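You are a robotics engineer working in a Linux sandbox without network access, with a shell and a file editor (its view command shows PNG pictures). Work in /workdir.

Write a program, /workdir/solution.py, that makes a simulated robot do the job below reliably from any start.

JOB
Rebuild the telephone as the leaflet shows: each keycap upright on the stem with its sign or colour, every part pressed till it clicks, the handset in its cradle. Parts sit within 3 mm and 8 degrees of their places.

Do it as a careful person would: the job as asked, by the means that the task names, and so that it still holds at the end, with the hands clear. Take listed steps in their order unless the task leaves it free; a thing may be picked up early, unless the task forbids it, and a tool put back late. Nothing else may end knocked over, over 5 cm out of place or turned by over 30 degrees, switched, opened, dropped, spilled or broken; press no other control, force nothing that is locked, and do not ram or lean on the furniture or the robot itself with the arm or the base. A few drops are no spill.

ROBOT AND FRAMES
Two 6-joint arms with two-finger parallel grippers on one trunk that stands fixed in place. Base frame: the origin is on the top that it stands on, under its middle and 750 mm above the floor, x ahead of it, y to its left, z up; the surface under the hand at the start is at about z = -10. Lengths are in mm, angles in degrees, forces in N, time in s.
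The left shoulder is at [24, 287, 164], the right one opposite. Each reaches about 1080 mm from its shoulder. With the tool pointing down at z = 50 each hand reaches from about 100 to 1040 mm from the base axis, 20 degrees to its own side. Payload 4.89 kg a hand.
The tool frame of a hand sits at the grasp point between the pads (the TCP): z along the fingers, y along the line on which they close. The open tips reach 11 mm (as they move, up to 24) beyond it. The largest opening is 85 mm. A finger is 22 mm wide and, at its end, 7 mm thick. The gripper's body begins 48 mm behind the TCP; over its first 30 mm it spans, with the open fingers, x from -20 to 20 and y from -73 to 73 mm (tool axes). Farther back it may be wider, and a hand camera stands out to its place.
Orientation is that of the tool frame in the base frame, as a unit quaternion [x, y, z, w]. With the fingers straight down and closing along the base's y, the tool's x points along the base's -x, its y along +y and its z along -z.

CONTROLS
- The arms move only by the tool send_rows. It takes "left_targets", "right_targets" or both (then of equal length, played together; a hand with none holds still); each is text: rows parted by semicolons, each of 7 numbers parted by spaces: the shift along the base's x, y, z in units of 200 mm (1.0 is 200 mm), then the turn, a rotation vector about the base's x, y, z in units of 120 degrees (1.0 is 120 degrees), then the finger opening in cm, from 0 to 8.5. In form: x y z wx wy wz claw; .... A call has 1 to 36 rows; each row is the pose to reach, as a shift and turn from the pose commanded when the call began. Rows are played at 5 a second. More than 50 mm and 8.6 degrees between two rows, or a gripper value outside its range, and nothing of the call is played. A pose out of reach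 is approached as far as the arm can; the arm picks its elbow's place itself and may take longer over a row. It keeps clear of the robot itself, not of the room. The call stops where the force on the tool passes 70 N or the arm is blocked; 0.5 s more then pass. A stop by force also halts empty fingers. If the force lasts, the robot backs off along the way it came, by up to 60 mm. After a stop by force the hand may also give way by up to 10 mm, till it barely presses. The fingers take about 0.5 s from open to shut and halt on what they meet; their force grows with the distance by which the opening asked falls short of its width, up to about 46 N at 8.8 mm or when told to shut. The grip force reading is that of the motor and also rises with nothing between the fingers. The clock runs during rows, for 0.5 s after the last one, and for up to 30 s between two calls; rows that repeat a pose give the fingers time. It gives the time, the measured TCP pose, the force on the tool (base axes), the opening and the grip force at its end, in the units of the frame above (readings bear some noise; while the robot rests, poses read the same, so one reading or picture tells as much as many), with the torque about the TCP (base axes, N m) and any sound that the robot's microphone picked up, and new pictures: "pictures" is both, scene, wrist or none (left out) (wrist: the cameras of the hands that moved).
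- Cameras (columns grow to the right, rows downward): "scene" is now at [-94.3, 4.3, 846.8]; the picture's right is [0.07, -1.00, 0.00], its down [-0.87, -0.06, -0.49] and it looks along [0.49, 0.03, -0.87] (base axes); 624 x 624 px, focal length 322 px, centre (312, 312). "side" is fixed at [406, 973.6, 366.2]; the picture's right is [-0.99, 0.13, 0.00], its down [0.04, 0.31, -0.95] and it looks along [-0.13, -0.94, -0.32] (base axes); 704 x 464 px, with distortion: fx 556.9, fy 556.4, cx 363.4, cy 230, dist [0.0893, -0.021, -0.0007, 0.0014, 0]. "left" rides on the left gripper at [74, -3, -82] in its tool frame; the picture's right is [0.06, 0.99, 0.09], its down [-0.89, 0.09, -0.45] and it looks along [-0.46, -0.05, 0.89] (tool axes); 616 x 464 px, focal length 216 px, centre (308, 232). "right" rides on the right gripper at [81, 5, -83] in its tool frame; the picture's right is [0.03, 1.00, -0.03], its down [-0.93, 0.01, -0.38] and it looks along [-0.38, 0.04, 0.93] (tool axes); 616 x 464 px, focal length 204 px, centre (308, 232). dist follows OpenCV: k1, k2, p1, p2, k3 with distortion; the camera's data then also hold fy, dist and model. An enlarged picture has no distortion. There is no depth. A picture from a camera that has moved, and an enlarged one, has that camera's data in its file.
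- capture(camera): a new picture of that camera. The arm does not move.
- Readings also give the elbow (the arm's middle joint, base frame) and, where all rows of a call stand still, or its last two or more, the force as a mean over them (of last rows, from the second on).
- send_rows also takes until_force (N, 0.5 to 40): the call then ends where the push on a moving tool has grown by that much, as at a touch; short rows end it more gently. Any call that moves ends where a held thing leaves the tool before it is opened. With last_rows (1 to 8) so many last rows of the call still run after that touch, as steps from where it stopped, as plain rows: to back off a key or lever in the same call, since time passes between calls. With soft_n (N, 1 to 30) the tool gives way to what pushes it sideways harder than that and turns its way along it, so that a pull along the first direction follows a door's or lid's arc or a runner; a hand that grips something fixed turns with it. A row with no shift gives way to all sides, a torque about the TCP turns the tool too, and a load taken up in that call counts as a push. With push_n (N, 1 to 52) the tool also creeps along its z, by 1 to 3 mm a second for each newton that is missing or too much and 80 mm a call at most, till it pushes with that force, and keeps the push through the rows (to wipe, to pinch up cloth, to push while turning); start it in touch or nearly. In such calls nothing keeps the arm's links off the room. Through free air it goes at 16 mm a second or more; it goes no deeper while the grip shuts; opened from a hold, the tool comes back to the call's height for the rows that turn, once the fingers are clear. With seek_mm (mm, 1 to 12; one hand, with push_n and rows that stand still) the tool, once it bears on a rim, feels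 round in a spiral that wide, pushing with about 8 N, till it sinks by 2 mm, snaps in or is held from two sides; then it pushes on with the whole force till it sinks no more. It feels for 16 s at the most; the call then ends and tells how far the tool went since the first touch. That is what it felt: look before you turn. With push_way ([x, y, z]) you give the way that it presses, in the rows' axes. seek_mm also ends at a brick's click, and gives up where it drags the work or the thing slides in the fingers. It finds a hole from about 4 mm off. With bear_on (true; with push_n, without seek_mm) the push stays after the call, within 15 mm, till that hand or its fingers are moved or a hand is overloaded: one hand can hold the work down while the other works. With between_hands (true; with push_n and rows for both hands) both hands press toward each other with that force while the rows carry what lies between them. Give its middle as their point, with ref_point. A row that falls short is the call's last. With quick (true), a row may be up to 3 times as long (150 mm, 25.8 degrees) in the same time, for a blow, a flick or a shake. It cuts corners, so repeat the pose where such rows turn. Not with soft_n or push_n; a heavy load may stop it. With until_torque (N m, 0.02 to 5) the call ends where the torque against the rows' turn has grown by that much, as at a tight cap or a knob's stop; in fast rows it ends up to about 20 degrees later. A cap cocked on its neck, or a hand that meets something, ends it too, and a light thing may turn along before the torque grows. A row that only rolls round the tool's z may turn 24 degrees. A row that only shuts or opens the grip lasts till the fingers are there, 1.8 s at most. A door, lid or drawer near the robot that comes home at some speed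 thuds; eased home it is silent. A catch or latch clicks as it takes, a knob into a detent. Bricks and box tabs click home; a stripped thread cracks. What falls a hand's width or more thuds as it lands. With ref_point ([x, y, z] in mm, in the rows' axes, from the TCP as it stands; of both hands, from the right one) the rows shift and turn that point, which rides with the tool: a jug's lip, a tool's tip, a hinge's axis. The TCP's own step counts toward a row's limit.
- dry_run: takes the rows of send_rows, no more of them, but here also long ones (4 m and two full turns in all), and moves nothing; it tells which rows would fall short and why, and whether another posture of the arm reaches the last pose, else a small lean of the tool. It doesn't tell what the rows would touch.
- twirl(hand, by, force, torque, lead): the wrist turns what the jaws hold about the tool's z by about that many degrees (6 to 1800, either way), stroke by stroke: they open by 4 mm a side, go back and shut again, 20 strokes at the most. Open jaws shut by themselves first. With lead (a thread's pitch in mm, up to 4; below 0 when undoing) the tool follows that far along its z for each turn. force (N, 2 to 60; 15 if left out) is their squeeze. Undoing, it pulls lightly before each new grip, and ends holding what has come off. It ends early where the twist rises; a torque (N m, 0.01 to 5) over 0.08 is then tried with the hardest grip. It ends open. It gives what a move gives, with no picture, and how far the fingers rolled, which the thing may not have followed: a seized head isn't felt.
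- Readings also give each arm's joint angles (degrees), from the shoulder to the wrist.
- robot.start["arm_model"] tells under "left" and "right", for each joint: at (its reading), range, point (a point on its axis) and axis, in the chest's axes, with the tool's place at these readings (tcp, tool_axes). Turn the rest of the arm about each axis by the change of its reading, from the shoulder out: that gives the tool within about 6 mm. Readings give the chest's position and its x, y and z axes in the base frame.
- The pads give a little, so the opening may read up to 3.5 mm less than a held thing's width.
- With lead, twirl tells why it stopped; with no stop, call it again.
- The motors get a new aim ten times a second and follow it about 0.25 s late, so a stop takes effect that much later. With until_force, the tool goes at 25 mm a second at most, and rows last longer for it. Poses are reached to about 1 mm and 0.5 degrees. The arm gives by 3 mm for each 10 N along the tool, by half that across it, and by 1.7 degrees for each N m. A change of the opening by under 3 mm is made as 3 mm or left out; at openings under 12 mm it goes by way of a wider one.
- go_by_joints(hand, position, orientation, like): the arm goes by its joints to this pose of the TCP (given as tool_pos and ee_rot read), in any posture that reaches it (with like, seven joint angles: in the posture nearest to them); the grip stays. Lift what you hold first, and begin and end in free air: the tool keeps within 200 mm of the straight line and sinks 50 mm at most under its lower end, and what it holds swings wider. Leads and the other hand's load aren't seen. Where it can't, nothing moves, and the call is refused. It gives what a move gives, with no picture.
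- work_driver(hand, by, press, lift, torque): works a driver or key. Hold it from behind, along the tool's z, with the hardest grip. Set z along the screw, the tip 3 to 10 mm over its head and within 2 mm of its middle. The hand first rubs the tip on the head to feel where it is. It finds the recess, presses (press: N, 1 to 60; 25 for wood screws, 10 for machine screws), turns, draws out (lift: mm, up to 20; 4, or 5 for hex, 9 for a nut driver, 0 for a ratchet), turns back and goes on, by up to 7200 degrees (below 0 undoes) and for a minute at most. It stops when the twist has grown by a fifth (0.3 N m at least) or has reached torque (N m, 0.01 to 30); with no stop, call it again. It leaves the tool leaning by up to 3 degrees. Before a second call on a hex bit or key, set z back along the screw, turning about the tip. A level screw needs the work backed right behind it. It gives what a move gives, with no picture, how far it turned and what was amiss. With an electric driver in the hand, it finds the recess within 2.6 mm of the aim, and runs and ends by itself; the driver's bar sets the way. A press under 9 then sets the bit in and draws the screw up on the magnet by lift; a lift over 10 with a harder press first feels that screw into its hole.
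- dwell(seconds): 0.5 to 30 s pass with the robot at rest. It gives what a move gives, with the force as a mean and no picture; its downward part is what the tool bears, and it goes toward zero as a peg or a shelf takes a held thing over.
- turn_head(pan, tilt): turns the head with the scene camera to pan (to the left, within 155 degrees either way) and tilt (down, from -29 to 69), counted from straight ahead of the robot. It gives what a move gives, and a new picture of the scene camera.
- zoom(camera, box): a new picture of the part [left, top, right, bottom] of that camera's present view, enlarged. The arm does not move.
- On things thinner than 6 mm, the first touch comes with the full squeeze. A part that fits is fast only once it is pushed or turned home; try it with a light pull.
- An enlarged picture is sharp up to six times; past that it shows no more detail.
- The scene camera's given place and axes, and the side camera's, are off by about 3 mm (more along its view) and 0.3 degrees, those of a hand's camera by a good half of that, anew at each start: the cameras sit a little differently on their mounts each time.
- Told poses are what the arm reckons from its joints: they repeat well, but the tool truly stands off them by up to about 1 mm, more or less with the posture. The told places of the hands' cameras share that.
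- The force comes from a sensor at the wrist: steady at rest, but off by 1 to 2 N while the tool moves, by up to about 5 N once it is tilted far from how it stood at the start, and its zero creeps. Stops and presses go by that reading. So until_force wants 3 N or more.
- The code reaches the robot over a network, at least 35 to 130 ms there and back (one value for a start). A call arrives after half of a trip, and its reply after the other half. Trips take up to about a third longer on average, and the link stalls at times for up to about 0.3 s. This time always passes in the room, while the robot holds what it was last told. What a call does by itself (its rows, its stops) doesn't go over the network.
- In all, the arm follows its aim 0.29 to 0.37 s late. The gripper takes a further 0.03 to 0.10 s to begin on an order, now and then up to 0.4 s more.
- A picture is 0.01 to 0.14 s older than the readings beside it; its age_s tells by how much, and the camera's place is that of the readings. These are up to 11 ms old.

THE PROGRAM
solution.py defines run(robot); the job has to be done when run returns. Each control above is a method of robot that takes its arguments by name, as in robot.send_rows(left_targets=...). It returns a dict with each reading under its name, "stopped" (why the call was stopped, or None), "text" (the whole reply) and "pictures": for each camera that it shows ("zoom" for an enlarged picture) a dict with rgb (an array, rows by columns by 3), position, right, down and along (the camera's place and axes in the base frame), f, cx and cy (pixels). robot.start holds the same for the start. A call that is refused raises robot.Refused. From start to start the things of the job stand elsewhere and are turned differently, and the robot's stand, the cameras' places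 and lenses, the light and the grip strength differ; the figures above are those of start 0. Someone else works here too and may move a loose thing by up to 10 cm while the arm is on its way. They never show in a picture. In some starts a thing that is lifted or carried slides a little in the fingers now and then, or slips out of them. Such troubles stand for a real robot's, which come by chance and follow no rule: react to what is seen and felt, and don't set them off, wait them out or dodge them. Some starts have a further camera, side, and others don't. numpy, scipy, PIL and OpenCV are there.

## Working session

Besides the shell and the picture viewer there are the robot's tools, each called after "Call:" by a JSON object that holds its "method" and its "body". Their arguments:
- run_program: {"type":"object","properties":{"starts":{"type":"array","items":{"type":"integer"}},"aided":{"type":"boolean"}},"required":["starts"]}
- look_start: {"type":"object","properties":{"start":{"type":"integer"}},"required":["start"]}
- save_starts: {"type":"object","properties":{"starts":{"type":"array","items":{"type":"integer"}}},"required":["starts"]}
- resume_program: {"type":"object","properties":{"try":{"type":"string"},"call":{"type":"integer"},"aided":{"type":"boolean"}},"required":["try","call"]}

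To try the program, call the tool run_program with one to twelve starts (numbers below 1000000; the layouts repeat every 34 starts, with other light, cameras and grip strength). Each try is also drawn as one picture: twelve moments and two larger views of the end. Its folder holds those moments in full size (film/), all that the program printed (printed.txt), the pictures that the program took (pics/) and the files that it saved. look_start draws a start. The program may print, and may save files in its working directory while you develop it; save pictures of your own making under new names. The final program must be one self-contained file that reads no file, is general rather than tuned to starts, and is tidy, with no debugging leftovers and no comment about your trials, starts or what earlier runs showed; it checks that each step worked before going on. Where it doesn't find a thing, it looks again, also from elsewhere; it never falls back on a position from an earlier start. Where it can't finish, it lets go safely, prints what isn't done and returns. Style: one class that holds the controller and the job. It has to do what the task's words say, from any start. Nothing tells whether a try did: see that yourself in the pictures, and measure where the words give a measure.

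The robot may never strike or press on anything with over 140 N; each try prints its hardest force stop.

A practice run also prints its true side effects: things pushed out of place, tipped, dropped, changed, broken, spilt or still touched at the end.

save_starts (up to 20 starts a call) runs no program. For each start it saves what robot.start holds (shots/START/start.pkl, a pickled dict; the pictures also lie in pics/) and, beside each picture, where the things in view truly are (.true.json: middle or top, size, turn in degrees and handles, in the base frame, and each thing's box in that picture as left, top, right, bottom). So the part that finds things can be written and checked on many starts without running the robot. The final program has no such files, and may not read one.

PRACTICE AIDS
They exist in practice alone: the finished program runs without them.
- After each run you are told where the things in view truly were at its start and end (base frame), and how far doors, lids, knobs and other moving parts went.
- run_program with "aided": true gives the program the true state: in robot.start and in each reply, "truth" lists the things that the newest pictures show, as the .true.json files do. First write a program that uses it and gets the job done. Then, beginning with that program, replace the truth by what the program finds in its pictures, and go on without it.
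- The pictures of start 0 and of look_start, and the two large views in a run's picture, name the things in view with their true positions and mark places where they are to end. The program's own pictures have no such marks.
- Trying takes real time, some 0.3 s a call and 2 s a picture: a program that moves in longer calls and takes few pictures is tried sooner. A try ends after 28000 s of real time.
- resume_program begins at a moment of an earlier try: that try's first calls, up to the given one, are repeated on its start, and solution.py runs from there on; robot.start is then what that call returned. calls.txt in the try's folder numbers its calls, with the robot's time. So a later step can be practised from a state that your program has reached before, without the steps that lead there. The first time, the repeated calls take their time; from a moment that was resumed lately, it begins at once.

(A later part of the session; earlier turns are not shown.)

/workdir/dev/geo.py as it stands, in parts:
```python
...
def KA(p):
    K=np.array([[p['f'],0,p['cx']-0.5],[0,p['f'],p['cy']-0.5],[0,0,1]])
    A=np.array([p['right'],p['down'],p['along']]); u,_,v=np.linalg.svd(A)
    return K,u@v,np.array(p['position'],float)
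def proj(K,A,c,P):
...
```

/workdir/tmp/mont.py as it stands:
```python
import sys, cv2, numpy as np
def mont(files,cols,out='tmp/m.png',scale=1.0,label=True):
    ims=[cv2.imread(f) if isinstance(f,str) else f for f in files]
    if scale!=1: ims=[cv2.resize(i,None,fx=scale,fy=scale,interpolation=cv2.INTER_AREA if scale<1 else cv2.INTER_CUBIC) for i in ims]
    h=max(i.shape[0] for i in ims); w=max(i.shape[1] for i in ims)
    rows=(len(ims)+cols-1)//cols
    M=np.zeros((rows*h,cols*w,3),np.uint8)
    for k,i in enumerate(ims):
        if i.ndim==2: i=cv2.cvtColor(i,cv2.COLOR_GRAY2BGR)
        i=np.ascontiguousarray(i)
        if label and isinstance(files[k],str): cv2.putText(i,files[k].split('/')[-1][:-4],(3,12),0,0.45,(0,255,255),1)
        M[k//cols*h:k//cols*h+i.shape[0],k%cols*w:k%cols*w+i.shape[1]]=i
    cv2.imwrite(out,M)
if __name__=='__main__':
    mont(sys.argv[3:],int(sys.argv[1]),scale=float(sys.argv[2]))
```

Call:
{"method": "run_program", "body": {"starts": [1,2,3,4,6,8,11,12,16,18], "aided": true}}

```text
start 1: the program ran to its end; ended at 37 s after 51 calls; force stops 0; side effects: none; picture: runs/008_start1/film.png
truly, at the start (base frame, mm): telephone base middle [326.0, -39.0, 12.0], turned -93.0 degrees; washed handset middle [463.0, 354.0, 9.0], turned 13.0 degrees; one keycap middle [130.0, 114.0, -1.0], turned 158.0 degrees; two keycap middle [155.0, 241.0, -1.0], turned 23.0 degrees; three keycap middle [422.0, -272.0, -1.0], turned 48.0 degrees; four keycap middle [94.0, -159.0, -1.0], turned -72.0 degrees; five keycap middle [104.0, 306.0, -1.0], turned 179.0 degrees; six keycap middle [254.0, 230.0, -1.0], turned -124.0 degrees; seven keycap middle [211.0, 130.0, -1.0], turned 114.0 degrees; eight keycap middle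 [445.0, 125.0, -1.0], turned -131.0 degrees; nine keycap middle [417.0, -217.0, -1.0], turned -135.0 degrees; star keycap middle [95.0, 213.0, -1.0], turned 123.0 degrees; zero keycap middle [260.0, 164.0, -1.0], turned -30.0 degrees; hash keycap middle [226.0, -232.0, -1.0], turned 46.0 degrees; help keycap middle [166.0, -38.0, -1.0], turned -109.0 degrees; reception keycap middle [367.0, 159.0, -1.0], turned -133.0 degrees
truly, at the end (base frame, mm): telephone base middle [326.0, -39.0, 12.0], turned -93.0 degrees; washed handset middle [463.0, 354.0, 9.0], turned 13.0 degrees; one keycap middle [130.0, 114.0, -1.0], turned 158.0 degrees; two keycap middle [155.0, 241.0, -1.0], turned 23.0 degrees; three keycap middle [422.0, -272.0, -1.0], turned 48.0 degrees; four keycap middle [94.0, -159.0, -1.0], turned -72.0 degrees; five keycap middle [104.0, 306.0, -1.0], turned 179.0 degrees; six keycap middle [254.0, 230.0, -1.0], turned -124.0 degrees; seven keycap middle [211.0, 130.0, -1.0], turned 114.0 degrees; eight keycap middle [445.0, 125.0, -1.0], turned -131.0 degrees; nine keycap middle [417.0, -217.0, -1.0], turned -135.0 degrees; star keycap middle [95.0, 213.0, -1.0], turned 123.0 degrees; zero keycap middle [260.0, 164.0, -1.0], turned -30.0 degrees; hash keycap middle [226.0, -232.0, -1.0], turned 46.0 degrees; help keycap middle [166.0, -38.0, -1.0], turned -109.0 degrees; reception keycap middle [367.0, 159.0, -1.0], turned -133.0 degrees

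start 2: the program ran to its end; ended at 33 s after 45 calls; force stops 0; side effects: none; picture: runs/008_start2/film.png
truly, at the start (base frame, mm): telephone base middle [303.0, 148.0, 15.0], turned -92.0 degrees; washed handset middle [264.0, 585.0, 12.0], turned 135.0 degrees; one keycap middle [322.0, 383.0, 2.0], turned -46.0 degrees; two keycap middle [435.0, -100.0, 2.0], turned 133.0 degrees; three keycap middle [122.0, 116.0, 2.0], turned -45.0 degrees; four keycap middle [199.0, -111.0, 2.0], turned -64.0 degrees; five keycap middle [110.0, 285.0, 2.0], turned -55.0 degrees; six keycap middle [152.0, 339.0, 2.0], turned -111.0 degrees; seven keycap middle [305.0, -65.0, 2.0], turned -98.0 degrees; eight keycap middle [67.0, 159.0, 2.0], turned 158.0 degrees; nine keycap middle [196.0, 426.0, 2.0], turned 82.0 degrees; star keycap middle [34.0, -97.0, 2.0], turned -63.0 degrees; zero keycap middle [266.0, 396.0, 2.0], turned 119.0 degrees; hash keycap middle [436.0, -322.0, 2.0], turned 104.0 degrees; help keycap middle [318.0, 448.0, 2.0], turned 15.0 degrees; reception keycap middle [424.0, 290.0, 2.0], turned -86.0 degrees
truly, at the end (base frame, mm): telephone base middle [303.0, 148.0, 15.0], turned -92.0 degrees; washed handset middle [264.0, 585.0, 12.0], turned 135.0 degrees; one keycap middle [322.0, 383.0, 2.0], turned -46.0 degrees; two keycap middle [435.0, -100.0, 2.0], turned 133.0 degrees; three keycap middle [122.0, 116.0, 2.0], turned -45.0 degrees; four keycap middle [199.0, -111.0, 2.0], turned -64.0 degrees; five keycap middle [110.0, 285.0, 2.0], turned -55.0 degrees; six keycap middle [152.0, 339.0, 2.0], turned -111.0 degrees; seven keycap middle [305.0, -65.0, 2.0], turned -98.0 degrees; eight keycap middle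 [67.0, 159.0, 2.0], turned 158.0 degrees; nine keycap middle [196.0, 426.0, 2.0], turned 82.0 degrees; star keycap middle [34.0, -97.0, 2.0], turned -63.0 degrees; zero keycap middle [266.0, 396.0, 2.0], turned 119.0 degrees; hash keycap middle [436.0, -322.0, 2.0], turned 104.0 degrees; help keycap middle [318.0, 448.0, 2.0], turned 15.0 degrees; reception keycap middle [424.0, 290.0, 2.0], turned -86.0 degrees

start 3: the program ran to its end; ended at 33 s after 52 calls; force stops 0; side effects: none; picture: runs/008_start3/film.png
truly, at the start (base frame, mm): telephone base middle [322.0, 10.0, 15.0], turned -95.0 degrees; washed handset middle [233.0, 432.0, 12.0], turned -65.0 degrees; one keycap middle [281.0, -230.0, 2.0], turned -86.0 degrees; two keycap middle [454.0, -244.0, 2.0], turned -18.0 degrees; three keycap middle [328.0, 150.0, 2.0], turned -174.0 degrees; four keycap middle [231.0, -127.0, 2.0], turned 85.0 degrees; five keycap middle [306.0, -157.0, 2.0], turned 20.0 degrees; six keycap middle [269.0, 164.0, 2.0], turned -162.0 degrees; seven keycap middle [113.0, -94.0, 2.0], turned -118.0 degrees; eight keycap middle [392.0, 293.0, 2.0], turned 47.0 degrees; nine keycap middle [174.0, -124.0, 2.0], turned 62.0 degrees; star keycap middle [127.0, 78.0, 2.0], turned -20.0 degrees; zero keycap middle [311.0, 203.0, 2.0], turned 47.0 degrees; hash keycap middle [227.0, 302.0, 2.0], turned -86.0 degrees; help keycap middle [149.0, 246.0, 2.0], turned -42.0 degrees; reception keycap middle [135.0, -46.0, 2.0], turned -111.0 degrees
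truly, at the end (base frame, mm): telephone base middle [322.0, 10.0, 15.0], turned -95.0 degrees; washed handset middle [233.0, 432.0, 12.0], turned -65.0 degrees; one keycap middle [281.0, -230.0, 2.0], turned -86.0 degrees; two keycap middle [454.0, -244.0, 2.0], turned -18.0 degrees; three keycap middle [328.0, 150.0, 2.0], turned -174.0 degrees; four keycap middle [231.0, -127.0, 2.0], turned 85.0 degrees; five keycap middle [306.0, -157.0, 2.0], turned 20.0 degrees; six keycap middle [269.0, 164.0, 2.0], turned -162.0 degrees; seven keycap middle [113.0, -94.0, 2.0], turned -118.0 degrees; eight keycap middle [392.0, 293.0, 2.0], turned 47.0 degrees; nine keycap middle [174.0, -124.0, 2.0], turned 62.0 degrees; star keycap middle [127.0, 78.0, 2.0], turned -20.0 degrees; zero keycap middle [311.0, 203.0, 2.0], turned 47.0 degrees; hash keycap middle [227.0, 302.0, 2.0], turned -86.0 degrees; help keycap middle [149.0, 246.0, 2.0], turned -42.0 degrees; reception keycap middle [135.0, -46.0, 2.0], turned -111.0 degrees

start 4: the program ran to its end; ended at 31 s after 51 calls; force stops 0; side effects: none; picture: runs/008_start4/film.png
truly, at the start (base frame, mm): telephone base middle [297.0, 10.0, 16.0], turned 15.0 degrees; washed handset middle [231.0, 369.0, 13.0], turned -91.0 degrees; one keycap middle [256.0, -358.0, 2.0], turned -78.0 degrees; two keycap middle [431.0, -270.0, 2.0], turned -143.0 degrees; three keycap middle [247.0, 199.0, 2.0], turned 23.0 degrees; four keycap middle [429.0, 263.0, 2.0], turned 129.0 degrees; five keycap middle [224.0, 148.0, 2.0], turned -175.0 degrees; six keycap middle [197.0, 256.0, 2.0], turned -19.0 degrees; seven keycap middle [153.0, -46.0, 2.0], turned -128.0 degrees; eight keycap middle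 [150.0, -155.0, 2.0], turned 68.0 degrees; nine keycap middle [393.0, 181.0, 2.0], turned -7.0 degrees; star keycap middle [321.0, -205.0, 2.0], turned 50.0 degrees; zero keycap middle [310.0, -170.0, 2.0], turned -43.0 degrees; hash keycap middle [135.0, 19.0, 2.0], turned -82.0 degrees; help keycap middle [11.0, 99.0, 2.0], turned -15.0 degrees; reception keycap middle [169.0, 206.0, 2.0], turned 48.0 degrees
truly, at the end (base frame, mm): telephone base middle [297.0, 10.0, 16.0], turned 15.0 degrees; washed handset middle [231.0, 369.0, 13.0], turned -91.0 degrees; one keycap middle [256.0, -358.0, 2.0], turned -78.0 degrees; two keycap middle [431.0, -270.0, 2.0], turned -143.0 degrees; three keycap middle [247.0, 199.0, 2.0], turned 23.0 degrees; four keycap middle [429.0, 263.0, 2.0], turned 129.0 degrees; five keycap middle [224.0, 148.0, 2.0], turned -175.0 degrees; six keycap middle [197.0, 256.0, 2.0], turned -19.0 degrees; seven keycap middle [153.0, -46.0, 2.0], turned -128.0 degrees; eight keycap middle [150.0, -155.0, 2.0], turned 68.0 degrees; nine keycap middle [393.0, 181.0, 2.0], turned -7.0 degrees; star keycap middle [321.0, -205.0, 2.0], turned 50.0 degrees; zero keycap middle [310.0, -170.0, 2.0], turned -43.0 degrees; hash keycap middle [135.0, 19.0, 2.0], turned -82.0 degrees; help keycap middle [11.0, 99.0, 2.0], turned -15.0 degrees; reception keycap middle [169.0, 206.0, 2.0], turned 48.0 degrees

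start 6: the program ran to its end; ended at 33 s after 52 calls; force stops 0; side effects: none; picture: runs/008_start6/film.png
truly, at the start (base frame, mm): telephone base middle [341.0, -48.0, 16.0], turned -84.0 degrees; washed handset middle [257.0, 311.0, 13.0], turned -72.0 degrees; one keycap middle [316.0, 226.0, 3.0], turned 110.0 degrees; two keycap middle [364.0, -256.0, 3.0], turned 19.0 degrees; three keycap middle [264.0, -280.0, 3.0], turned 98.0 degrees; four keycap middle [284.0, 193.0, 3.0], turned -37.0 degrees; five keycap middle [253.0, 139.0, 3.0], turned -39.0 degrees; six keycap middle [423.0, 357.0, 3.0], turned 147.0 degrees; seven keycap middle [129.0, -82.0, 3.0], turned -100.0 degrees; eight keycap middle [321.0, -261.0, 3.0], turned -161.0 degrees; nine keycap middle [141.0, -330.0, 3.0], turned 82.0 degrees; star keycap middle [303.0, -200.0, 3.0], turned 129.0 degrees; zero keycap middle [57.0, 246.0, 3.0], turned -63.0 degrees; hash keycap middle [204.0, 117.0, 3.0], turned -90.0 degrees; help keycap middle [369.0, 146.0, 3.0], turned 16.0 degrees; reception keycap middle [147.0, 29.0, 3.0], turned -113.0 degrees
truly, at the end (base frame, mm): telephone base middle [341.0, -48.0, 16.0], turned -84.0 degrees; washed handset middle [257.0, 311.0, 13.0], turned -72.0 degrees; one keycap middle [316.0, 226.0, 3.0], turned 110.0 degrees; two keycap middle [364.0, -256.0, 3.0], turned 19.0 degrees; three keycap middle [264.0, -280.0, 3.0], turned 98.0 degrees; four keycap middle [284.0, 193.0, 3.0], turned -37.0 degrees; five keycap middle [253.0, 139.0, 3.0], turned -39.0 degrees; six keycap middle [423.0, 357.0, 3.0], turned 147.0 degrees; seven keycap middle [129.0, -82.0, 3.0], turned -100.0 degrees; eight keycap middle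 [321.0, -261.0, 3.0], turned -161.0 degrees; nine keycap middle [141.0, -330.0, 3.0], turned 82.0 degrees; star keycap middle [303.0, -200.0, 3.0], turned 129.0 degrees; zero keycap middle [57.0, 246.0, 3.0], turned -63.0 degrees; hash keycap middle [204.0, 117.0, 3.0], turned -90.0 degrees; help keycap middle [369.0, 146.0, 3.0], turned 16.0 degrees; reception keycap middle [147.0, 29.0, 3.0], turned -113.0 degrees

start 8: the program ran to its end; ended at 34 s after 52 calls; force stops 0; side effects: none; picture: runs/008_start8/film.png
truly, at the start (base frame, mm): telephone base middle [343.0, -14.0, 14.0], turned 8.0 degrees; washed handset middle [299.0, 376.0, 11.0], turned 172.0 degrees; one keycap middle [375.0, -315.0, 0.0], turned -127.0 degrees; two keycap middle [101.0, 70.0, 0.0], turned -26.0 degrees; three keycap middle [368.0, -275.0, 0.0], turned 18.0 degrees; four keycap middle [371.0, 164.0, 0.0], turned -19.0 degrees; five keycap middle [301.0, 203.0, 0.0], turned -100.0 degrees; six keycap middle [157.0, 116.0, 0.0], turned -8.0 degrees; seven keycap middle [221.0, -326.0, 0.0], turned -49.0 degrees; eight keycap middle [129.0, 39.0, 0.0], turned 86.0 degrees; nine keycap middle [282.0, -338.0, 0.0], turned 8.0 degrees; star keycap middle [431.0, 424.0, 0.0], turned -134.0 degrees; zero keycap middle [182.0, -97.0, 0.0], turned 154.0 degrees; hash keycap middle [28.0, 180.0, 0.0], turned 37.0 degrees; help keycap middle [221.0, -284.0, 0.0], turned 176.0 degrees; reception keycap middle [130.0, -176.0, 0.0], turned 84.0 degrees
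truly, at the end (base frame, mm): telephone base middle [343.0, -14.0, 14.0], turned 8.0 degrees; washed handset middle [299.0, 376.0, 11.0], turned 172.0 degrees; one keycap middle [375.0, -315.0, 0.0], turned -127.0 degrees; two keycap middle [101.0, 70.0, 0.0], turned -26.0 degrees; three keycap middle [368.0, -275.0, 0.0], turned 18.0 degrees; four keycap middle [371.0, 164.0, 0.0], turned -19.0 degrees; five keycap middle [301.0, 203.0, 0.0], turned -100.0 degrees; six keycap middle [157.0, 116.0, 0.0], turned -8.0 degrees; seven keycap middle [221.0, -326.0, 0.0], turned -49.0 degrees; eight keycap middle [129.0, 39.0, 0.0], turned 86.0 degrees; nine keycap middle [282.0, -338.0, 0.0], turned 8.0 degrees; star keycap middle [431.0, 424.0, 0.0], turned -134.0 degrees; zero keycap middle [182.0, -97.0, 0.0], turned 154.0 degrees; hash keycap middle [28.0, 180.0, 0.0], turned 37.0 degrees; help keycap middle [221.0, -284.0, 0.0], turned 176.0 degrees; reception keycap middle [130.0, -176.0, 0.0], turned 84.0 degrees

start 11: the program ran to its end; ended at 34 s after 49 calls; force stops 0; side effects: none; picture: runs/008_start11/film.png
truly, at the start (base frame, mm): telephone base middle [358.0, -83.0, 12.0], turned -81.0 degrees; washed handset middle [467.0, 244.0, 9.0], turned 52.0 degrees; one keycap middle [491.0, -398.0, -1.0], turned -180.0 degrees; two keycap middle [204.0, -327.0, -1.0], turned 74.0 degrees; three keycap middle [330.0, 397.0, -1.0], turned 119.0 degrees; four keycap middle [106.0, -3.0, -1.0], turned -143.0 degrees; five keycap middle [290.0, 280.0, -1.0], turned -82.0 degrees; six keycap middle [154.0, -118.0, -1.0], turned 25.0 degrees; seven keycap middle [102.0, -108.0, -1.0], turned 133.0 degrees; eight keycap middle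 [271.0, 111.0, -1.0], turned -133.0 degrees; star keycap middle [313.0, -599.0, -1.0], turned -34.0 degrees; zero keycap middle [197.0, -261.0, -1.0], turned -34.0 degrees; hash keycap middle [119.0, 165.0, -1.0], turned -173.0 degrees; help keycap middle [121.0, -310.0, -1.0], turned -52.0 degrees; reception keycap middle [204.0, -120.0, -1.0], turned -144.0 degrees; housekeeping keycap middle [183.0, 71.0, -1.0], turned 106.0 degrees
truly, at the end (base frame, mm): telephone base middle [358.0, -83.0, 12.0], turned -81.0 degrees; washed handset middle [467.0, 244.0, 9.0], turned 52.0 degrees; one keycap middle [491.0, -398.0, -1.0], turned -180.0 degrees; two keycap middle [204.0, -327.0, -1.0], turned 74.0 degrees; three keycap middle [330.0, 397.0, -1.0], turned 119.0 degrees; four keycap middle [106.0, -3.0, -1.0], turned -143.0 degrees; five keycap middle [290.0, 280.0, -1.0], turned -82.0 degrees; six keycap middle [154.0, -118.0, -1.0], turned 25.0 degrees; seven keycap middle [102.0, -108.0, -1.0], turned 133.0 degrees; eight keycap middle [271.0, 111.0, -1.0], turned -133.0 degrees; star keycap middle [313.0, -599.0, -1.0], turned -34.0 degrees; zero keycap middle [197.0, -261.0, -1.0], turned -34.0 degrees; hash keycap middle [119.0, 165.0, -1.0], turned -173.0 degrees; help keycap middle [121.0, -310.0, -1.0], turned -52.0 degrees; reception keycap middle [204.0, -120.0, -1.0], turned -144.0 degrees; housekeeping keycap middle [183.0, 71.0, -1.0], turned 106.0 degrees

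start 12: the program ran to its end; ended at 36 s after 53 calls; force stops 0; side effects: none; picture: runs/008_start12/film.png
truly, at the start (base frame, mm): telephone base middle [312.0, -139.0, 20.0], turned -89.0 degrees; washed handset middle [299.0, 207.0, 17.0], turned 90.0 degrees; one keycap middle [430.0, -573.0, 6.0], turned 87.0 degrees; two keycap middle [463.0, -12.0, 6.0], turned 166.0 degrees; three keycap middle [385.0, -273.0, 6.0], turned 55.0 degrees; four keycap middle [212.0, 4.0, 6.0], turned 19.0 degrees; five keycap middle [283.0, 61.0, 6.0], turned 131.0 degrees; six keycap middle [203.0, -402.0, 6.0], turned 174.0 degrees; seven keycap middle [132.0, -174.0, 6.0], turned -57.0 degrees; eight keycap middle [154.0, -264.0, 6.0], turned 110.0 degrees; nine keycap middle [414.0, -452.0, 6.0], turned 121.0 degrees; star keycap middle [432.0, 118.0, 6.0], turned -170.0 degrees; zero keycap middle [466.0, -330.0, 6.0], turned -70.0 degrees; hash keycap middle [55.0, -284.0, 6.0], turned 138.0 degrees; help keycap middle [121.0, -7.0, 6.0], turned -144.0 degrees; reception keycap middle [92.0, -140.0, 6.0], turned 110.0 degrees
truly, at the end (base frame, mm): telephone base middle [312.0, -139.0, 20.0], turned -89.0 degrees; washed handset middle [299.0, 207.0, 17.0], turned 90.0 degrees; one keycap middle [430.0, -573.0, 6.0], turned 87.0 degrees; two keycap middle [463.0, -12.0, 6.0], turned 166.0 degrees; three keycap middle [385.0, -273.0, 6.0], turned 55.0 degrees; four keycap middle [212.0, 4.0, 6.0], turned 19.0 degrees; five keycap middle [283.0, 61.0, 6.0], turned 131.0 degrees; six keycap middle [203.0, -402.0, 6.0], turned 174.0 degrees; seven keycap middle [132.0, -174.0, 6.0], turned -57.0 degrees; eight keycap middle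 [154.0, -264.0, 6.0], turned 110.0 degrees; nine keycap middle [414.0, -452.0, 6.0], turned 121.0 degrees; star keycap middle [432.0, 118.0, 6.0], turned -170.0 degrees; zero keycap middle [466.0, -330.0, 6.0], turned -70.0 degrees; hash keycap middle [55.0, -284.0, 6.0], turned 138.0 degrees; help keycap middle [121.0, -7.0, 6.0], turned -144.0 degrees; reception keycap middle [92.0, -140.0, 6.0], turned 110.0 degrees

start 16: the program ran to its end; ended at 34 s after 52 calls; force stops 0; side effects: none; picture: runs/008_start16/film.png
truly, at the start (base frame, mm): telephone base middle [194.0, 90.0, 16.0], turned -179.0 degrees; washed handset middle [373.0, 443.0, 13.0], turned 85.0 degrees; one keycap middle [443.0, 20.0, 3.0], turned 162.0 degrees; two keycap middle [149.0, 277.0, 3.0], turned 113.0 degrees; three keycap middle [331.0, 88.0, 3.0], turned 79.0 degrees; four keycap middle [278.0, 564.0, 3.0], turned -127.0 degrees; five keycap middle [462.0, 518.0, 3.0], turned 77.0 degrees; six keycap middle [432.0, -66.0, 3.0], turned 142.0 degrees; seven keycap middle [356.0, 145.0, 3.0], turned -11.0 degrees; eight keycap middle [191.0, -67.0, 3.0], turned -76.0 degrees; nine keycap middle [228.0, -85.0, 3.0], turned 72.0 degrees; star keycap middle [391.0, 317.0, 3.0], turned 115.0 degrees; zero keycap middle [210.0, 360.0, 3.0], turned 136.0 degrees; hash keycap middle [336.0, 196.0, 3.0], turned 120.0 degrees; help keycap middle [22.0, -110.0, 3.0], turned 46.0 degrees; reception keycap middle [393.0, 162.0, 3.0], turned 16.0 degrees
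truly, at the end (base frame, mm): telephone base middle [194.0, 90.0, 16.0], turned -179.0 degrees; washed handset middle [373.0, 443.0, 13.0], turned 85.0 degrees; one keycap middle [443.0, 20.0, 3.0], turned 162.0 degrees; two keycap middle [149.0, 277.0, 3.0], turned 113.0 degrees; three keycap middle [331.0, 88.0, 3.0], turned 79.0 degrees; four keycap middle [278.0, 564.0, 3.0], turned -127.0 degrees; five keycap middle [462.0, 518.0, 3.0], turned 77.0 degrees; six keycap middle [432.0, -66.0, 3.0], turned 142.0 degrees; seven keycap middle [356.0, 145.0, 3.0], turned -11.0 degrees; eight keycap middle [191.0, -67.0, 3.0], turned -76.0 degrees; nine keycap middle [228.0, -85.0, 3.0], turned 72.0 degrees; star keycap middle [391.0, 317.0, 3.0], turned 115.0 degrees; zero keycap middle [210.0, 360.0, 3.0], turned 136.0 degrees; hash keycap middle [336.0, 196.0, 3.0], turned 120.0 degrees; help keycap middle [22.0, -110.0, 3.0], turned 46.0 degrees; reception keycap middle [393.0, 162.0, 3.0], turned 16.0 degrees

start 18: the program ran to its end; ended at 38 s after 51 calls; force stops 0; side effects: none; picture: runs/008_start18/film.png
truly, at the start (base frame, mm): telephone base middle [383.0, -83.0, 19.0], turned -94.0 degrees; washed handset middle [146.0, 231.0, 16.0], turned 111.0 degrees; one keycap middle [170.0, -56.0, 5.0], turned -66.0 degrees; two keycap middle [420.0, 250.0, 5.0], turned 141.0 degrees; three keycap middle [190.0, -387.0, 5.0], turned 57.0 degrees; four keycap middle [394.0, -270.0, 5.0], turned -120.0 degrees; five keycap middle [400.0, 120.0, 5.0], turned 3.0 degrees; six keycap middle [235.0, 89.0, 5.0], turned 93.0 degrees; seven keycap middle [408.0, -314.0, 5.0], turned 59.0 degrees; eight keycap middle [545.0,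 -277.0, 5.0], turned 171.0 degrees; nine keycap middle [311.0, 248.0, 5.0], turned -116.0 degrees; star keycap middle [313.0, -347.0, 5.0], turned -68.0 degrees; zero keycap middle [132.0, -29.0, 5.0], turned -100.0 degrees; hash keycap middle [221.0, -364.0, 5.0], turned 166.0 degrees; help keycap middle [319.0, -310.0, 5.0], turned 178.0 degrees; reception keycap middle [75.0, 41.0, 5.0], turned -6.0 degrees
truly, at the end (base frame, mm): telephone base middle [383.0, -83.0, 19.0], turned -94.0 degrees; washed handset middle [146.0, 231.0, 16.0], turned 111.0 degrees; one keycap middle [170.0, -56.0, 5.0], turned -66.0 degrees; two keycap middle [420.0, 250.0, 5.0], turned 141.0 degrees; three keycap middle [190.0, -387.0, 5.0], turned 57.0 degrees; four keycap middle [394.0, -270.0, 5.0], turned -120.0 degrees; five keycap middle [400.0, 120.0, 5.0], turned 3.0 degrees; six keycap middle [235.0, 89.0, 5.0], turned 93.0 degrees; seven keycap middle [408.0, -314.0, 5.0], turned 59.0 degrees; eight keycap middle [545.0, -277.0, 5.0], turned 171.0 degrees; nine keycap middle [311.0, 248.0, 5.0], turned -116.0 degrees; star keycap middle [313.0, -347.0, 5.0], turned -68.0 degrees; zero keycap middle [132.0, -29.0, 5.0], turned -100.0 degrees; hash keycap middle [221.0, -364.0, 5.0], turned 166.0 degrees; help keycap middle [319.0, -310.0, 5.0], turned 178.0 degrees; reception keycap middle [75.0, 41.0, 5.0], turned -6.0 degrees
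```

```bash
cd /workdir && cat > tmp/a.py <<'EOF'
import sys,glob; sys.path.insert(0,'dev'); sys.path.insert(0,'tmp')
from geo import *
from mont import mont
a=[];b=[];c=[];d=[];L=[]
for s in (1,2,3,4,6,8,11,12,16,18):
    P=pickle.load(open(f'runs/008_start{s}/pics.pkl','rb'))
    L+=[[p for p in P if p['tag']=='leaflet'][0]['rgb'][...,::-1]]
    for lst,l2,f in((a,b,lambda t:'key' in t and 'help' not in t and 'rec' not in t and 'house' not in t),(c,d,lambda t:'recep' in t)):
        Q=[p for p in P if f(p['tag'])]
        if not Q: lst.append(np.zeros((9,9,3),np.uint8)); l2.append(lst[-1]); continue
        im=Q[0]['rgb'][142:322,218:398]; lst.append(im[...,::-1]); g=np.log(im.astype(float)+6); l2.append(np.clip(128+200*(g[...,0]-g[...,2]+0.4),0,255).astype(np.uint8))
mont(a+b+c+d,10)
mont(L,5,'tmp/m2.png',0.58)
EOF
python tmp/a.py
```

```text
(no output)
```

View /workdir/tmp/m.png

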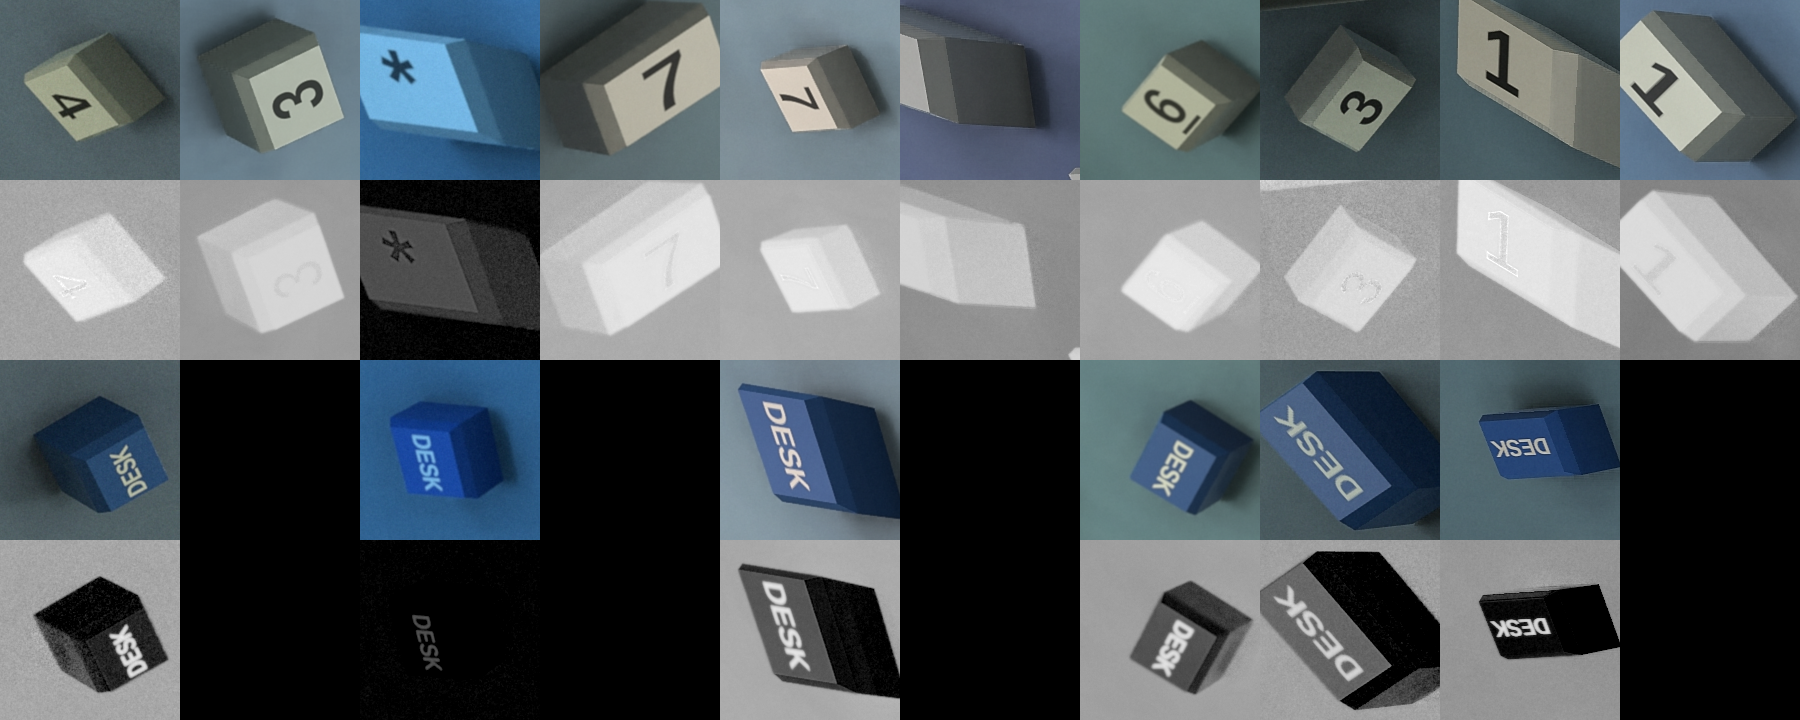

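View /workdir/tmp/m2.png

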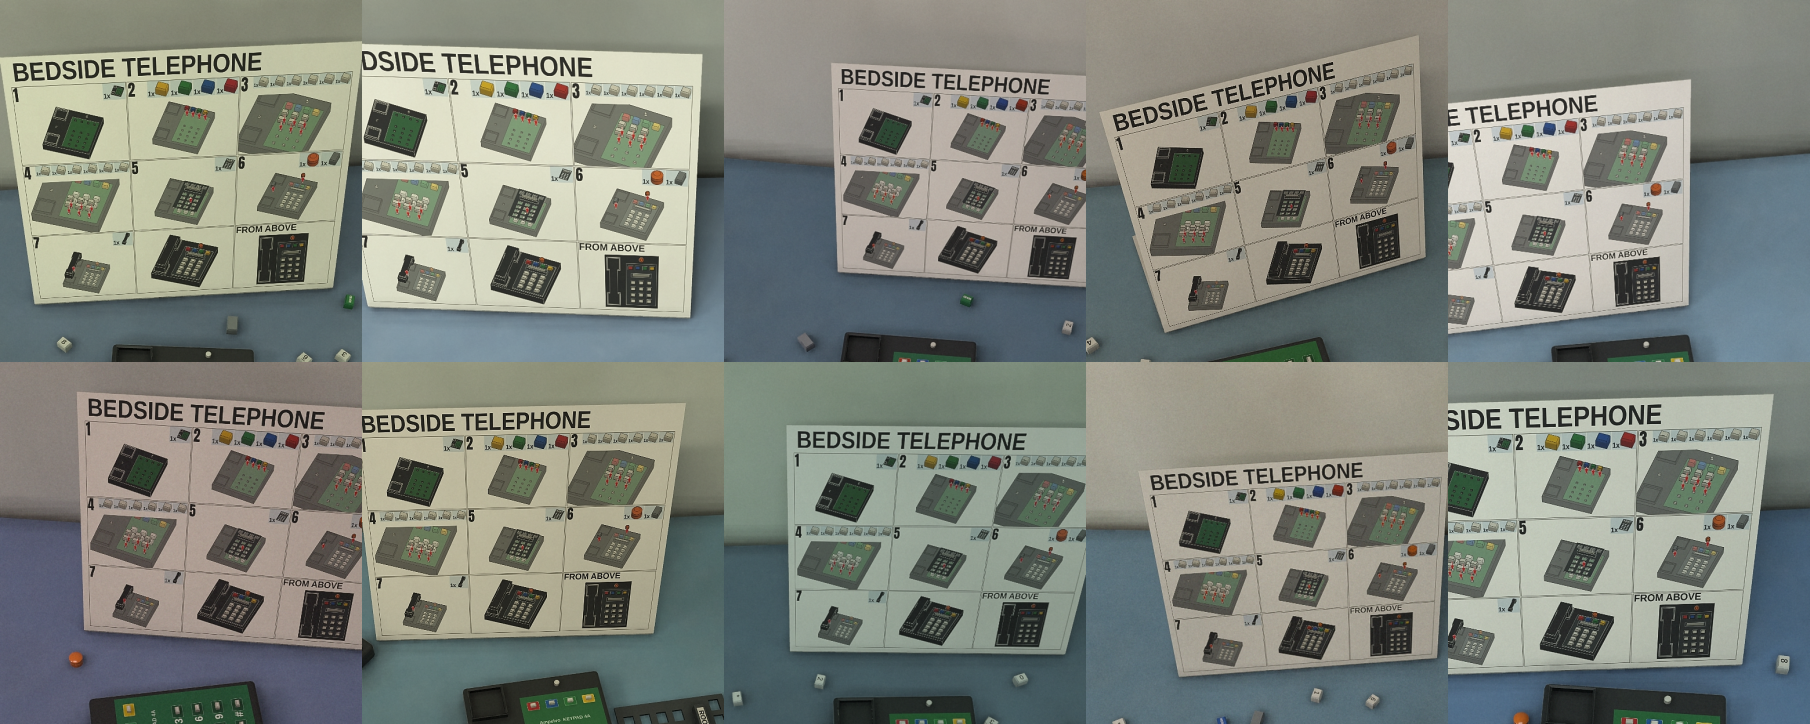

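```bash
cd /workdir && mkdir -p src && cat > src/a_head.py <<'EOF'
"""Rebuild the bedside telephone in the order of its leaflet.

The head camera maps the table.  One arm works at a time while the other stands upright out of
the way.  Each hand camera is calibrated on the telephone's circuit board, and then measures every
part before the grip, in the fingers and on its seat.  Lengths are in mm, angles in degrees, and a
pose is a 4 x 4 matrix in the base frame.
"""
import base64
import itertools
import zlib
from types import SimpleNamespace

import cv2
import numpy as np
from scipy import ndimage
from scipy.optimize import least_squares
from scipy.spatial.transform import Rotation

EOF
cat > src/b_geometry.py <<'EOF'

# ---------------------------------------------------------------------------------- poses

def frame(position=(0, 0, 0), turn=(0, 0, 0)):
    """Pose from a position and a rotation vector."""
    pose = np.eye(4)
    pose[:3, :3] = cv2.Rodrigues(np.radians(np.array(turn, float)))[0]
    pose[:3, 3] = position
    return pose


def flat(x=0.0, y=0.0, z=0.0, yaw=0.0):
    """Pose of something that stands level."""
    return frame((x, y, z), (0, 0, yaw))


def inverse(pose):
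    return np.linalg.inv(pose)


def apply(pose, points):
    return np.asarray(points, float) @ pose[:3, :3].T + pose[:3, 3]


def turn_of(pose):
    return Rotation.from_matrix(pose[..., :3, :3]).as_rotvec(degrees=True)


def yaw_of(pose):
    return np.degrees(np.arctan2(pose[1, 0], pose[0, 0]))


def wrap(angle):
    return (angle + 180) % 360 - 180


def norm(vectors):
    return np.linalg.norm(vectors, axis=-1)


def gap(first, second):
    """Distance and angle between two poses."""
    return norm(first[:3, 3] - second[:3, 3]), norm(turn_of(inverse(first) @ second))


def nudge(pose, freedoms, amounts):
    """Move a pose along (0, 1, 2) and about (3, 4, 5) its own axes."""
    step = np.zeros(6)
    step[list(freedoms)] = amounts
    return pose @ frame(step[:3], step[3:])


def rectangle(width, depth, z, x=0.0, y=0.0):
    return np.array([(x + i * width / 2, y + j * depth / 2, z)
                     for i, j in ((-1, -1), (1, -1), (1, 1), (-1, 1))])


def circle(radius, z, count=24):
    angles = np.arange(count) * 2 * np.pi / count
    return np.column_stack([radius * np.cos(angles), radius * np.sin(angles), np.full(count, z)])


def cap(width, depth):
    """Corners of a keycap: a block with a bevelled top."""
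    return np.vstack([rectangle(width, depth, 0), rectangle(width, depth, 9.5),
                      rectangle(width - 2.4, depth - 2.4, 13)])


def rounded(width, depth, bottom, top, radius, y=0.0):
    """Points on a block with rounded edges."""
    ball = np.vstack([circle(radius * np.cos(a), radius * np.sin(a), 12)
                      for a in np.radians(np.arange(-80, 81, 20))])
    core = np.vstack([rectangle(width - 2 * radius, depth - 2 * radius, z, 0, y)
                      for z in (bottom + radius, top - radius)])
    return (core[:, None] + ball).reshape(-1, 3)

EOF
cat > src/d_vision.py <<'EOF'

# ---------------------------------------------------------------------------------- pictures

def view_of(picture):
    """A picture with its camera matrix and the camera's pose."""
    pose = frame(picture["position"])
    axes = np.column_stack([picture["right"], picture["down"], picture["along"]])
    pose[:3, :3] = Rotation.from_matrix(axes).as_matrix()
    lens = np.array([[picture["f"], 0, picture["cx"] - 0.5],
                     [0, picture["f"], picture["cy"] - 0.5], [0, 0, 1]])
    return SimpleNamespace(rgb=np.asarray(picture["rgb"], np.float32), lens=lens, pose=pose)


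def project(view, points):
    rays = apply(inverse(view.pose), points) @ view.lens.T
    return rays[..., :2] / np.maximum(rays[..., 2:], 1.0)


def onto_level(view, pixels, z):
    """Where the rays through these pixels meet the level z."""
    pixels = np.atleast_2d(pixels)
    rays = np.column_stack([pixels, np.ones(len(pixels))]) @ (
        view.pose[:3, :3] @ inverse(view.lens)).T
    return view.pose[:3, 3] + rays * (z - view.pose[2, 3]) / np.minimum(rays[:, 2:], -1e-3)


def rectify(view, pose, size, density):
    """The x-y plane of a pose as seen from straight above, at so many pixels per mm."""
    width, height = (int(round(side * density)) for side in size)
    plane = np.array([[1, 0, -(width - 1) / 2], [0, -1, (height - 1) / 2], [0, 0, 0],
                      [0, 0, density]]) / density
    warp = view.lens @ (inverse(view.pose) @ pose)[:3] @ plane
    return cv2.warpPerspective(view.rgb, warp, (width, height),
                               flags=cv2.INTER_LINEAR | cv2.WARP_INVERSE_MAP)


def density_at(view, point):
    """Pixels per mm at a point."""
    return view.lens[0, 0] / max(apply(inverse(view.pose), point)[2], 1.0)


def tones(rgb):
    """Warmth, greenness and lightness on a log scale; shade changes only the last."""
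    logs = np.log(np.asarray(rgb, np.float32) + 4)
    return logs @ np.float32([[1, -0.5, 1 / 3], [0, 1, 1 / 3], [-1, -0.5, 1 / 3]])


def outline(view, solids, pose, spacing):
    """Points (in the solids' own frame) on their joint silhouette, and its outward normals."""
    flats = [project(view, apply(pose, solid)).astype(np.float32) for solid in solids]
    hulls = [cv2.convexHull(pixels, returnPoints=False)[:, 0] for pixels in flats]
    points, normals = [], []
    for own, (solid, pixels, hull) in enumerate(zip(solids, flats, hulls)):
        others = [flats[k][hulls[k]] for k in range(len(solids)) if k != own]
        for first, second in zip(hull, np.roll(hull, -1)):
            side = pixels[second] - pixels[first]
            count = min(int(round(norm(side) / spacing)), 80)
            for share in (np.arange(count) + 0.5) / max(count, 1):
                pixel = (pixels[first] + share * side).tolist()
                if all(cv2.pointPolygonTest(other, pixel, True) < -3 for other in others):
                    points.append(solid[first] + share * (solid[second] - solid[first]))
                    normals.append(np.array([side[1], -side[0]]) / norm(side))
    return np.reshape(points, (-1, 3)), np.reshape(normals, (-1, 2))


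def find_edges(view, solids, pose, contrast, reach):
    """Search across a silhouette for the steepest outward fall of the tone 'contrast'."""
    points, normals = outline(view, solids, pose, 6)
    pixels = project(view, apply(pose, points))
    inside = ((pixels > 6) & (pixels < np.array(view.rgb.shape[1::-1]) - 7)).all(axis=1)
    points, normals, pixels = points[inside], normals[inside], pixels[inside]
    if not len(points):
        return SimpleNamespace(points=points, normals=normals, pixels=pixels, sought=0)
    half = max(reach * density_at(view, pose[:3, 3]), 2.0) + 4
    steps = np.arange(-half, half + 0.1, 0.5)
    across = pixels[:, None] + normals[:, None] * steps[:, None]
    along = (normals[:, ::-1] * (1, -1))[:, None]
    strips = [cv2.remap(view.rgb, np.float32(across + along * k), None, cv2.INTER_LINEAR,
                        borderMode=cv2.BORDER_REPLICATE) for k in range(-2, 3)]
    profile = tones(np.mean(strips, axis=0)) @ contrast
    fall = -ndimage.gaussian_filter1d(profile, 2.4, axis=1, order=1)[:, 8:-8]
    best = fall.argmax(axis=1)
    rows, peak = np.arange(len(best)), np.clip(best, 1, fall.shape[1] - 2)
    before, top, after = (fall[rows, peak + k] for k in (-1, 0, 1))
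    offset = steps[peak + 8] + 0.25 * (before - after) / np.minimum(before - 2 * top + after, -1e-9)
    found = (best == peak) & (top > 0.008)
    return SimpleNamespace(points=points[found], normals=normals[found], sought=len(points),
                           pixels=(pixels + normals * offset[:, None])[found])


def edge_misses(view, edges, pose, scale=1.0):
    """How far, in pixels, the found edges lie from the model's."""
    return ((project(view, apply(pose, edges.points * scale)) - edges.pixels)
            * edges.normals).sum(axis=1)


def fit_outline(view, solids, pose, contrast, reaches, freedoms=(0, 1, 5)):
    """Move convex solids until their silhouette lies on the picture's edges.

    Returns the pose and the share of the silhouette that agrees with the picture.
    """
    for reach in reaches:
        edges = find_edges(view, solids, pose, contrast, reach)
        if len(edges.points) < 8:
            return pose, 0.0
        slack = max(0.4, 0.2 * reach * density_at(view, pose[:3, 3]))
        amounts = least_squares(
            lambda x: np.append(edge_misses(view, edges, nudge(pose, freedoms, x)), 0.02 * x),
            np.zeros(len(freedoms)), loss="cauchy", f_scale=slack, max_nfev=15).x
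        pose = nudge(pose, freedoms, amounts)
    close = abs(edge_misses(view, edges, pose)) < max(1.0, 0.3 * density_at(view, pose[:3, 3]))
    return pose, close.sum() / edges.sought

EOF
cat > tmp/a.py <<'EOF'
import sys,glob,pickle; sys.path.insert(0,'tmp')
from mont import mont
for f in ('a_head','b_geometry','d_vision'): exec(open(f'src/{f}.py').read())
S={}
for s in (1,2,3,4,6,8,11,12,16,18):
    P=pickle.load(open(f'runs/008_start{s}/pics.pkl','rb')); T={t['name'].split()[0]:t for t in pickle.load(open(f'runs/008_start{s}/truth.pkl','rb'))}
    sc=sum(T['telephone']['size'][:2])/425; z=T['telephone']['foot_top_z'][0]; q=[]
    for p in P:
        if 'key' not in p['tag']: continue
        n=p['tag'][4:]; t=T[n]; v=view_of(p)
        con=np.array((-1,0,0) if n=='reception' else (0,1,0) if n=='housekeeping' else (1,0,0))
        pose,share=fit_outline(v,[cap(18,14)*sc],flat(*t['centre'][:2],z,t['yaw']),con,(6,3,1.5))
        pose,share=fit_outline(v,[cap(18,14)*sc],pose,con,(0.8,0.5),(0,1,2,5))
        q.append(share)
        if share>0.85: S.setdefault(n,[]).append(rectify(v,pose@flat(z=13*sc),(20*sc,16*sc),10/sc))
    print(s,np.round(np.sort(q),2))
mont([np.uint8(np.clip(np.mean([i/np.median(i[40:120,40:160])*140 for i in S[n]],0),0,255))[...,::-1] for n in S],5,scale=1.6)
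print({n:len(S[n]) for n in S}); pickle.dump(S,open('tmp/signs.pkl','wb'))
EOF
python tmp/a.py
```

```text
1 [0.89 0.89 0.92 0.97 0.98 0.98 0.99 0.99 1.   1.   1.  ]
2 [0.96 0.97 0.99 0.99 1.  ]
3 [0.79 0.79 0.82 0.83 0.86 0.9  0.96 0.98 1.   1.   1.   1.  ]
4 [0.59 0.81 0.87 0.88 0.88 0.96 0.97 0.97 0.98 0.99 0.99]
6 [0.83 0.96 0.98 0.98 0.98 0.99 0.99 1.   1.   1.   1.   1.  ]
8 [0.69 0.85 0.92 0.93 0.93 0.94 0.96 0.97 0.97 0.98 0.98 0.99]
11 [0.26 0.41 0.55 0.76 0.85 0.88 0.91 0.96 1.  ]
12 [0.73 0.87 0.88 0.89 0.93 0.97 0.97 0.97 0.98 0.98 0.99 1.   1.  ]
16 [0.32 0.89 0.92 0.96 0.97 0.98 0.98 0.98 0.98 0.99 0.99 0.99]
18 [0.96 0.96 0.97 0.97 0.97 0.98 0.98 0.99 0.99 0.99 1.  ]
{'four': 8, 'help': 5, 'three': 8, 'seven': 12, 'nine': 5, 'zero': 7, 'hash': 6, 'reception': 8, 'one': 6, 'star': 8, 'five': 6, 'two': 5, 'eight': 7, 'six': 2, 'housekeeping': 1}
```

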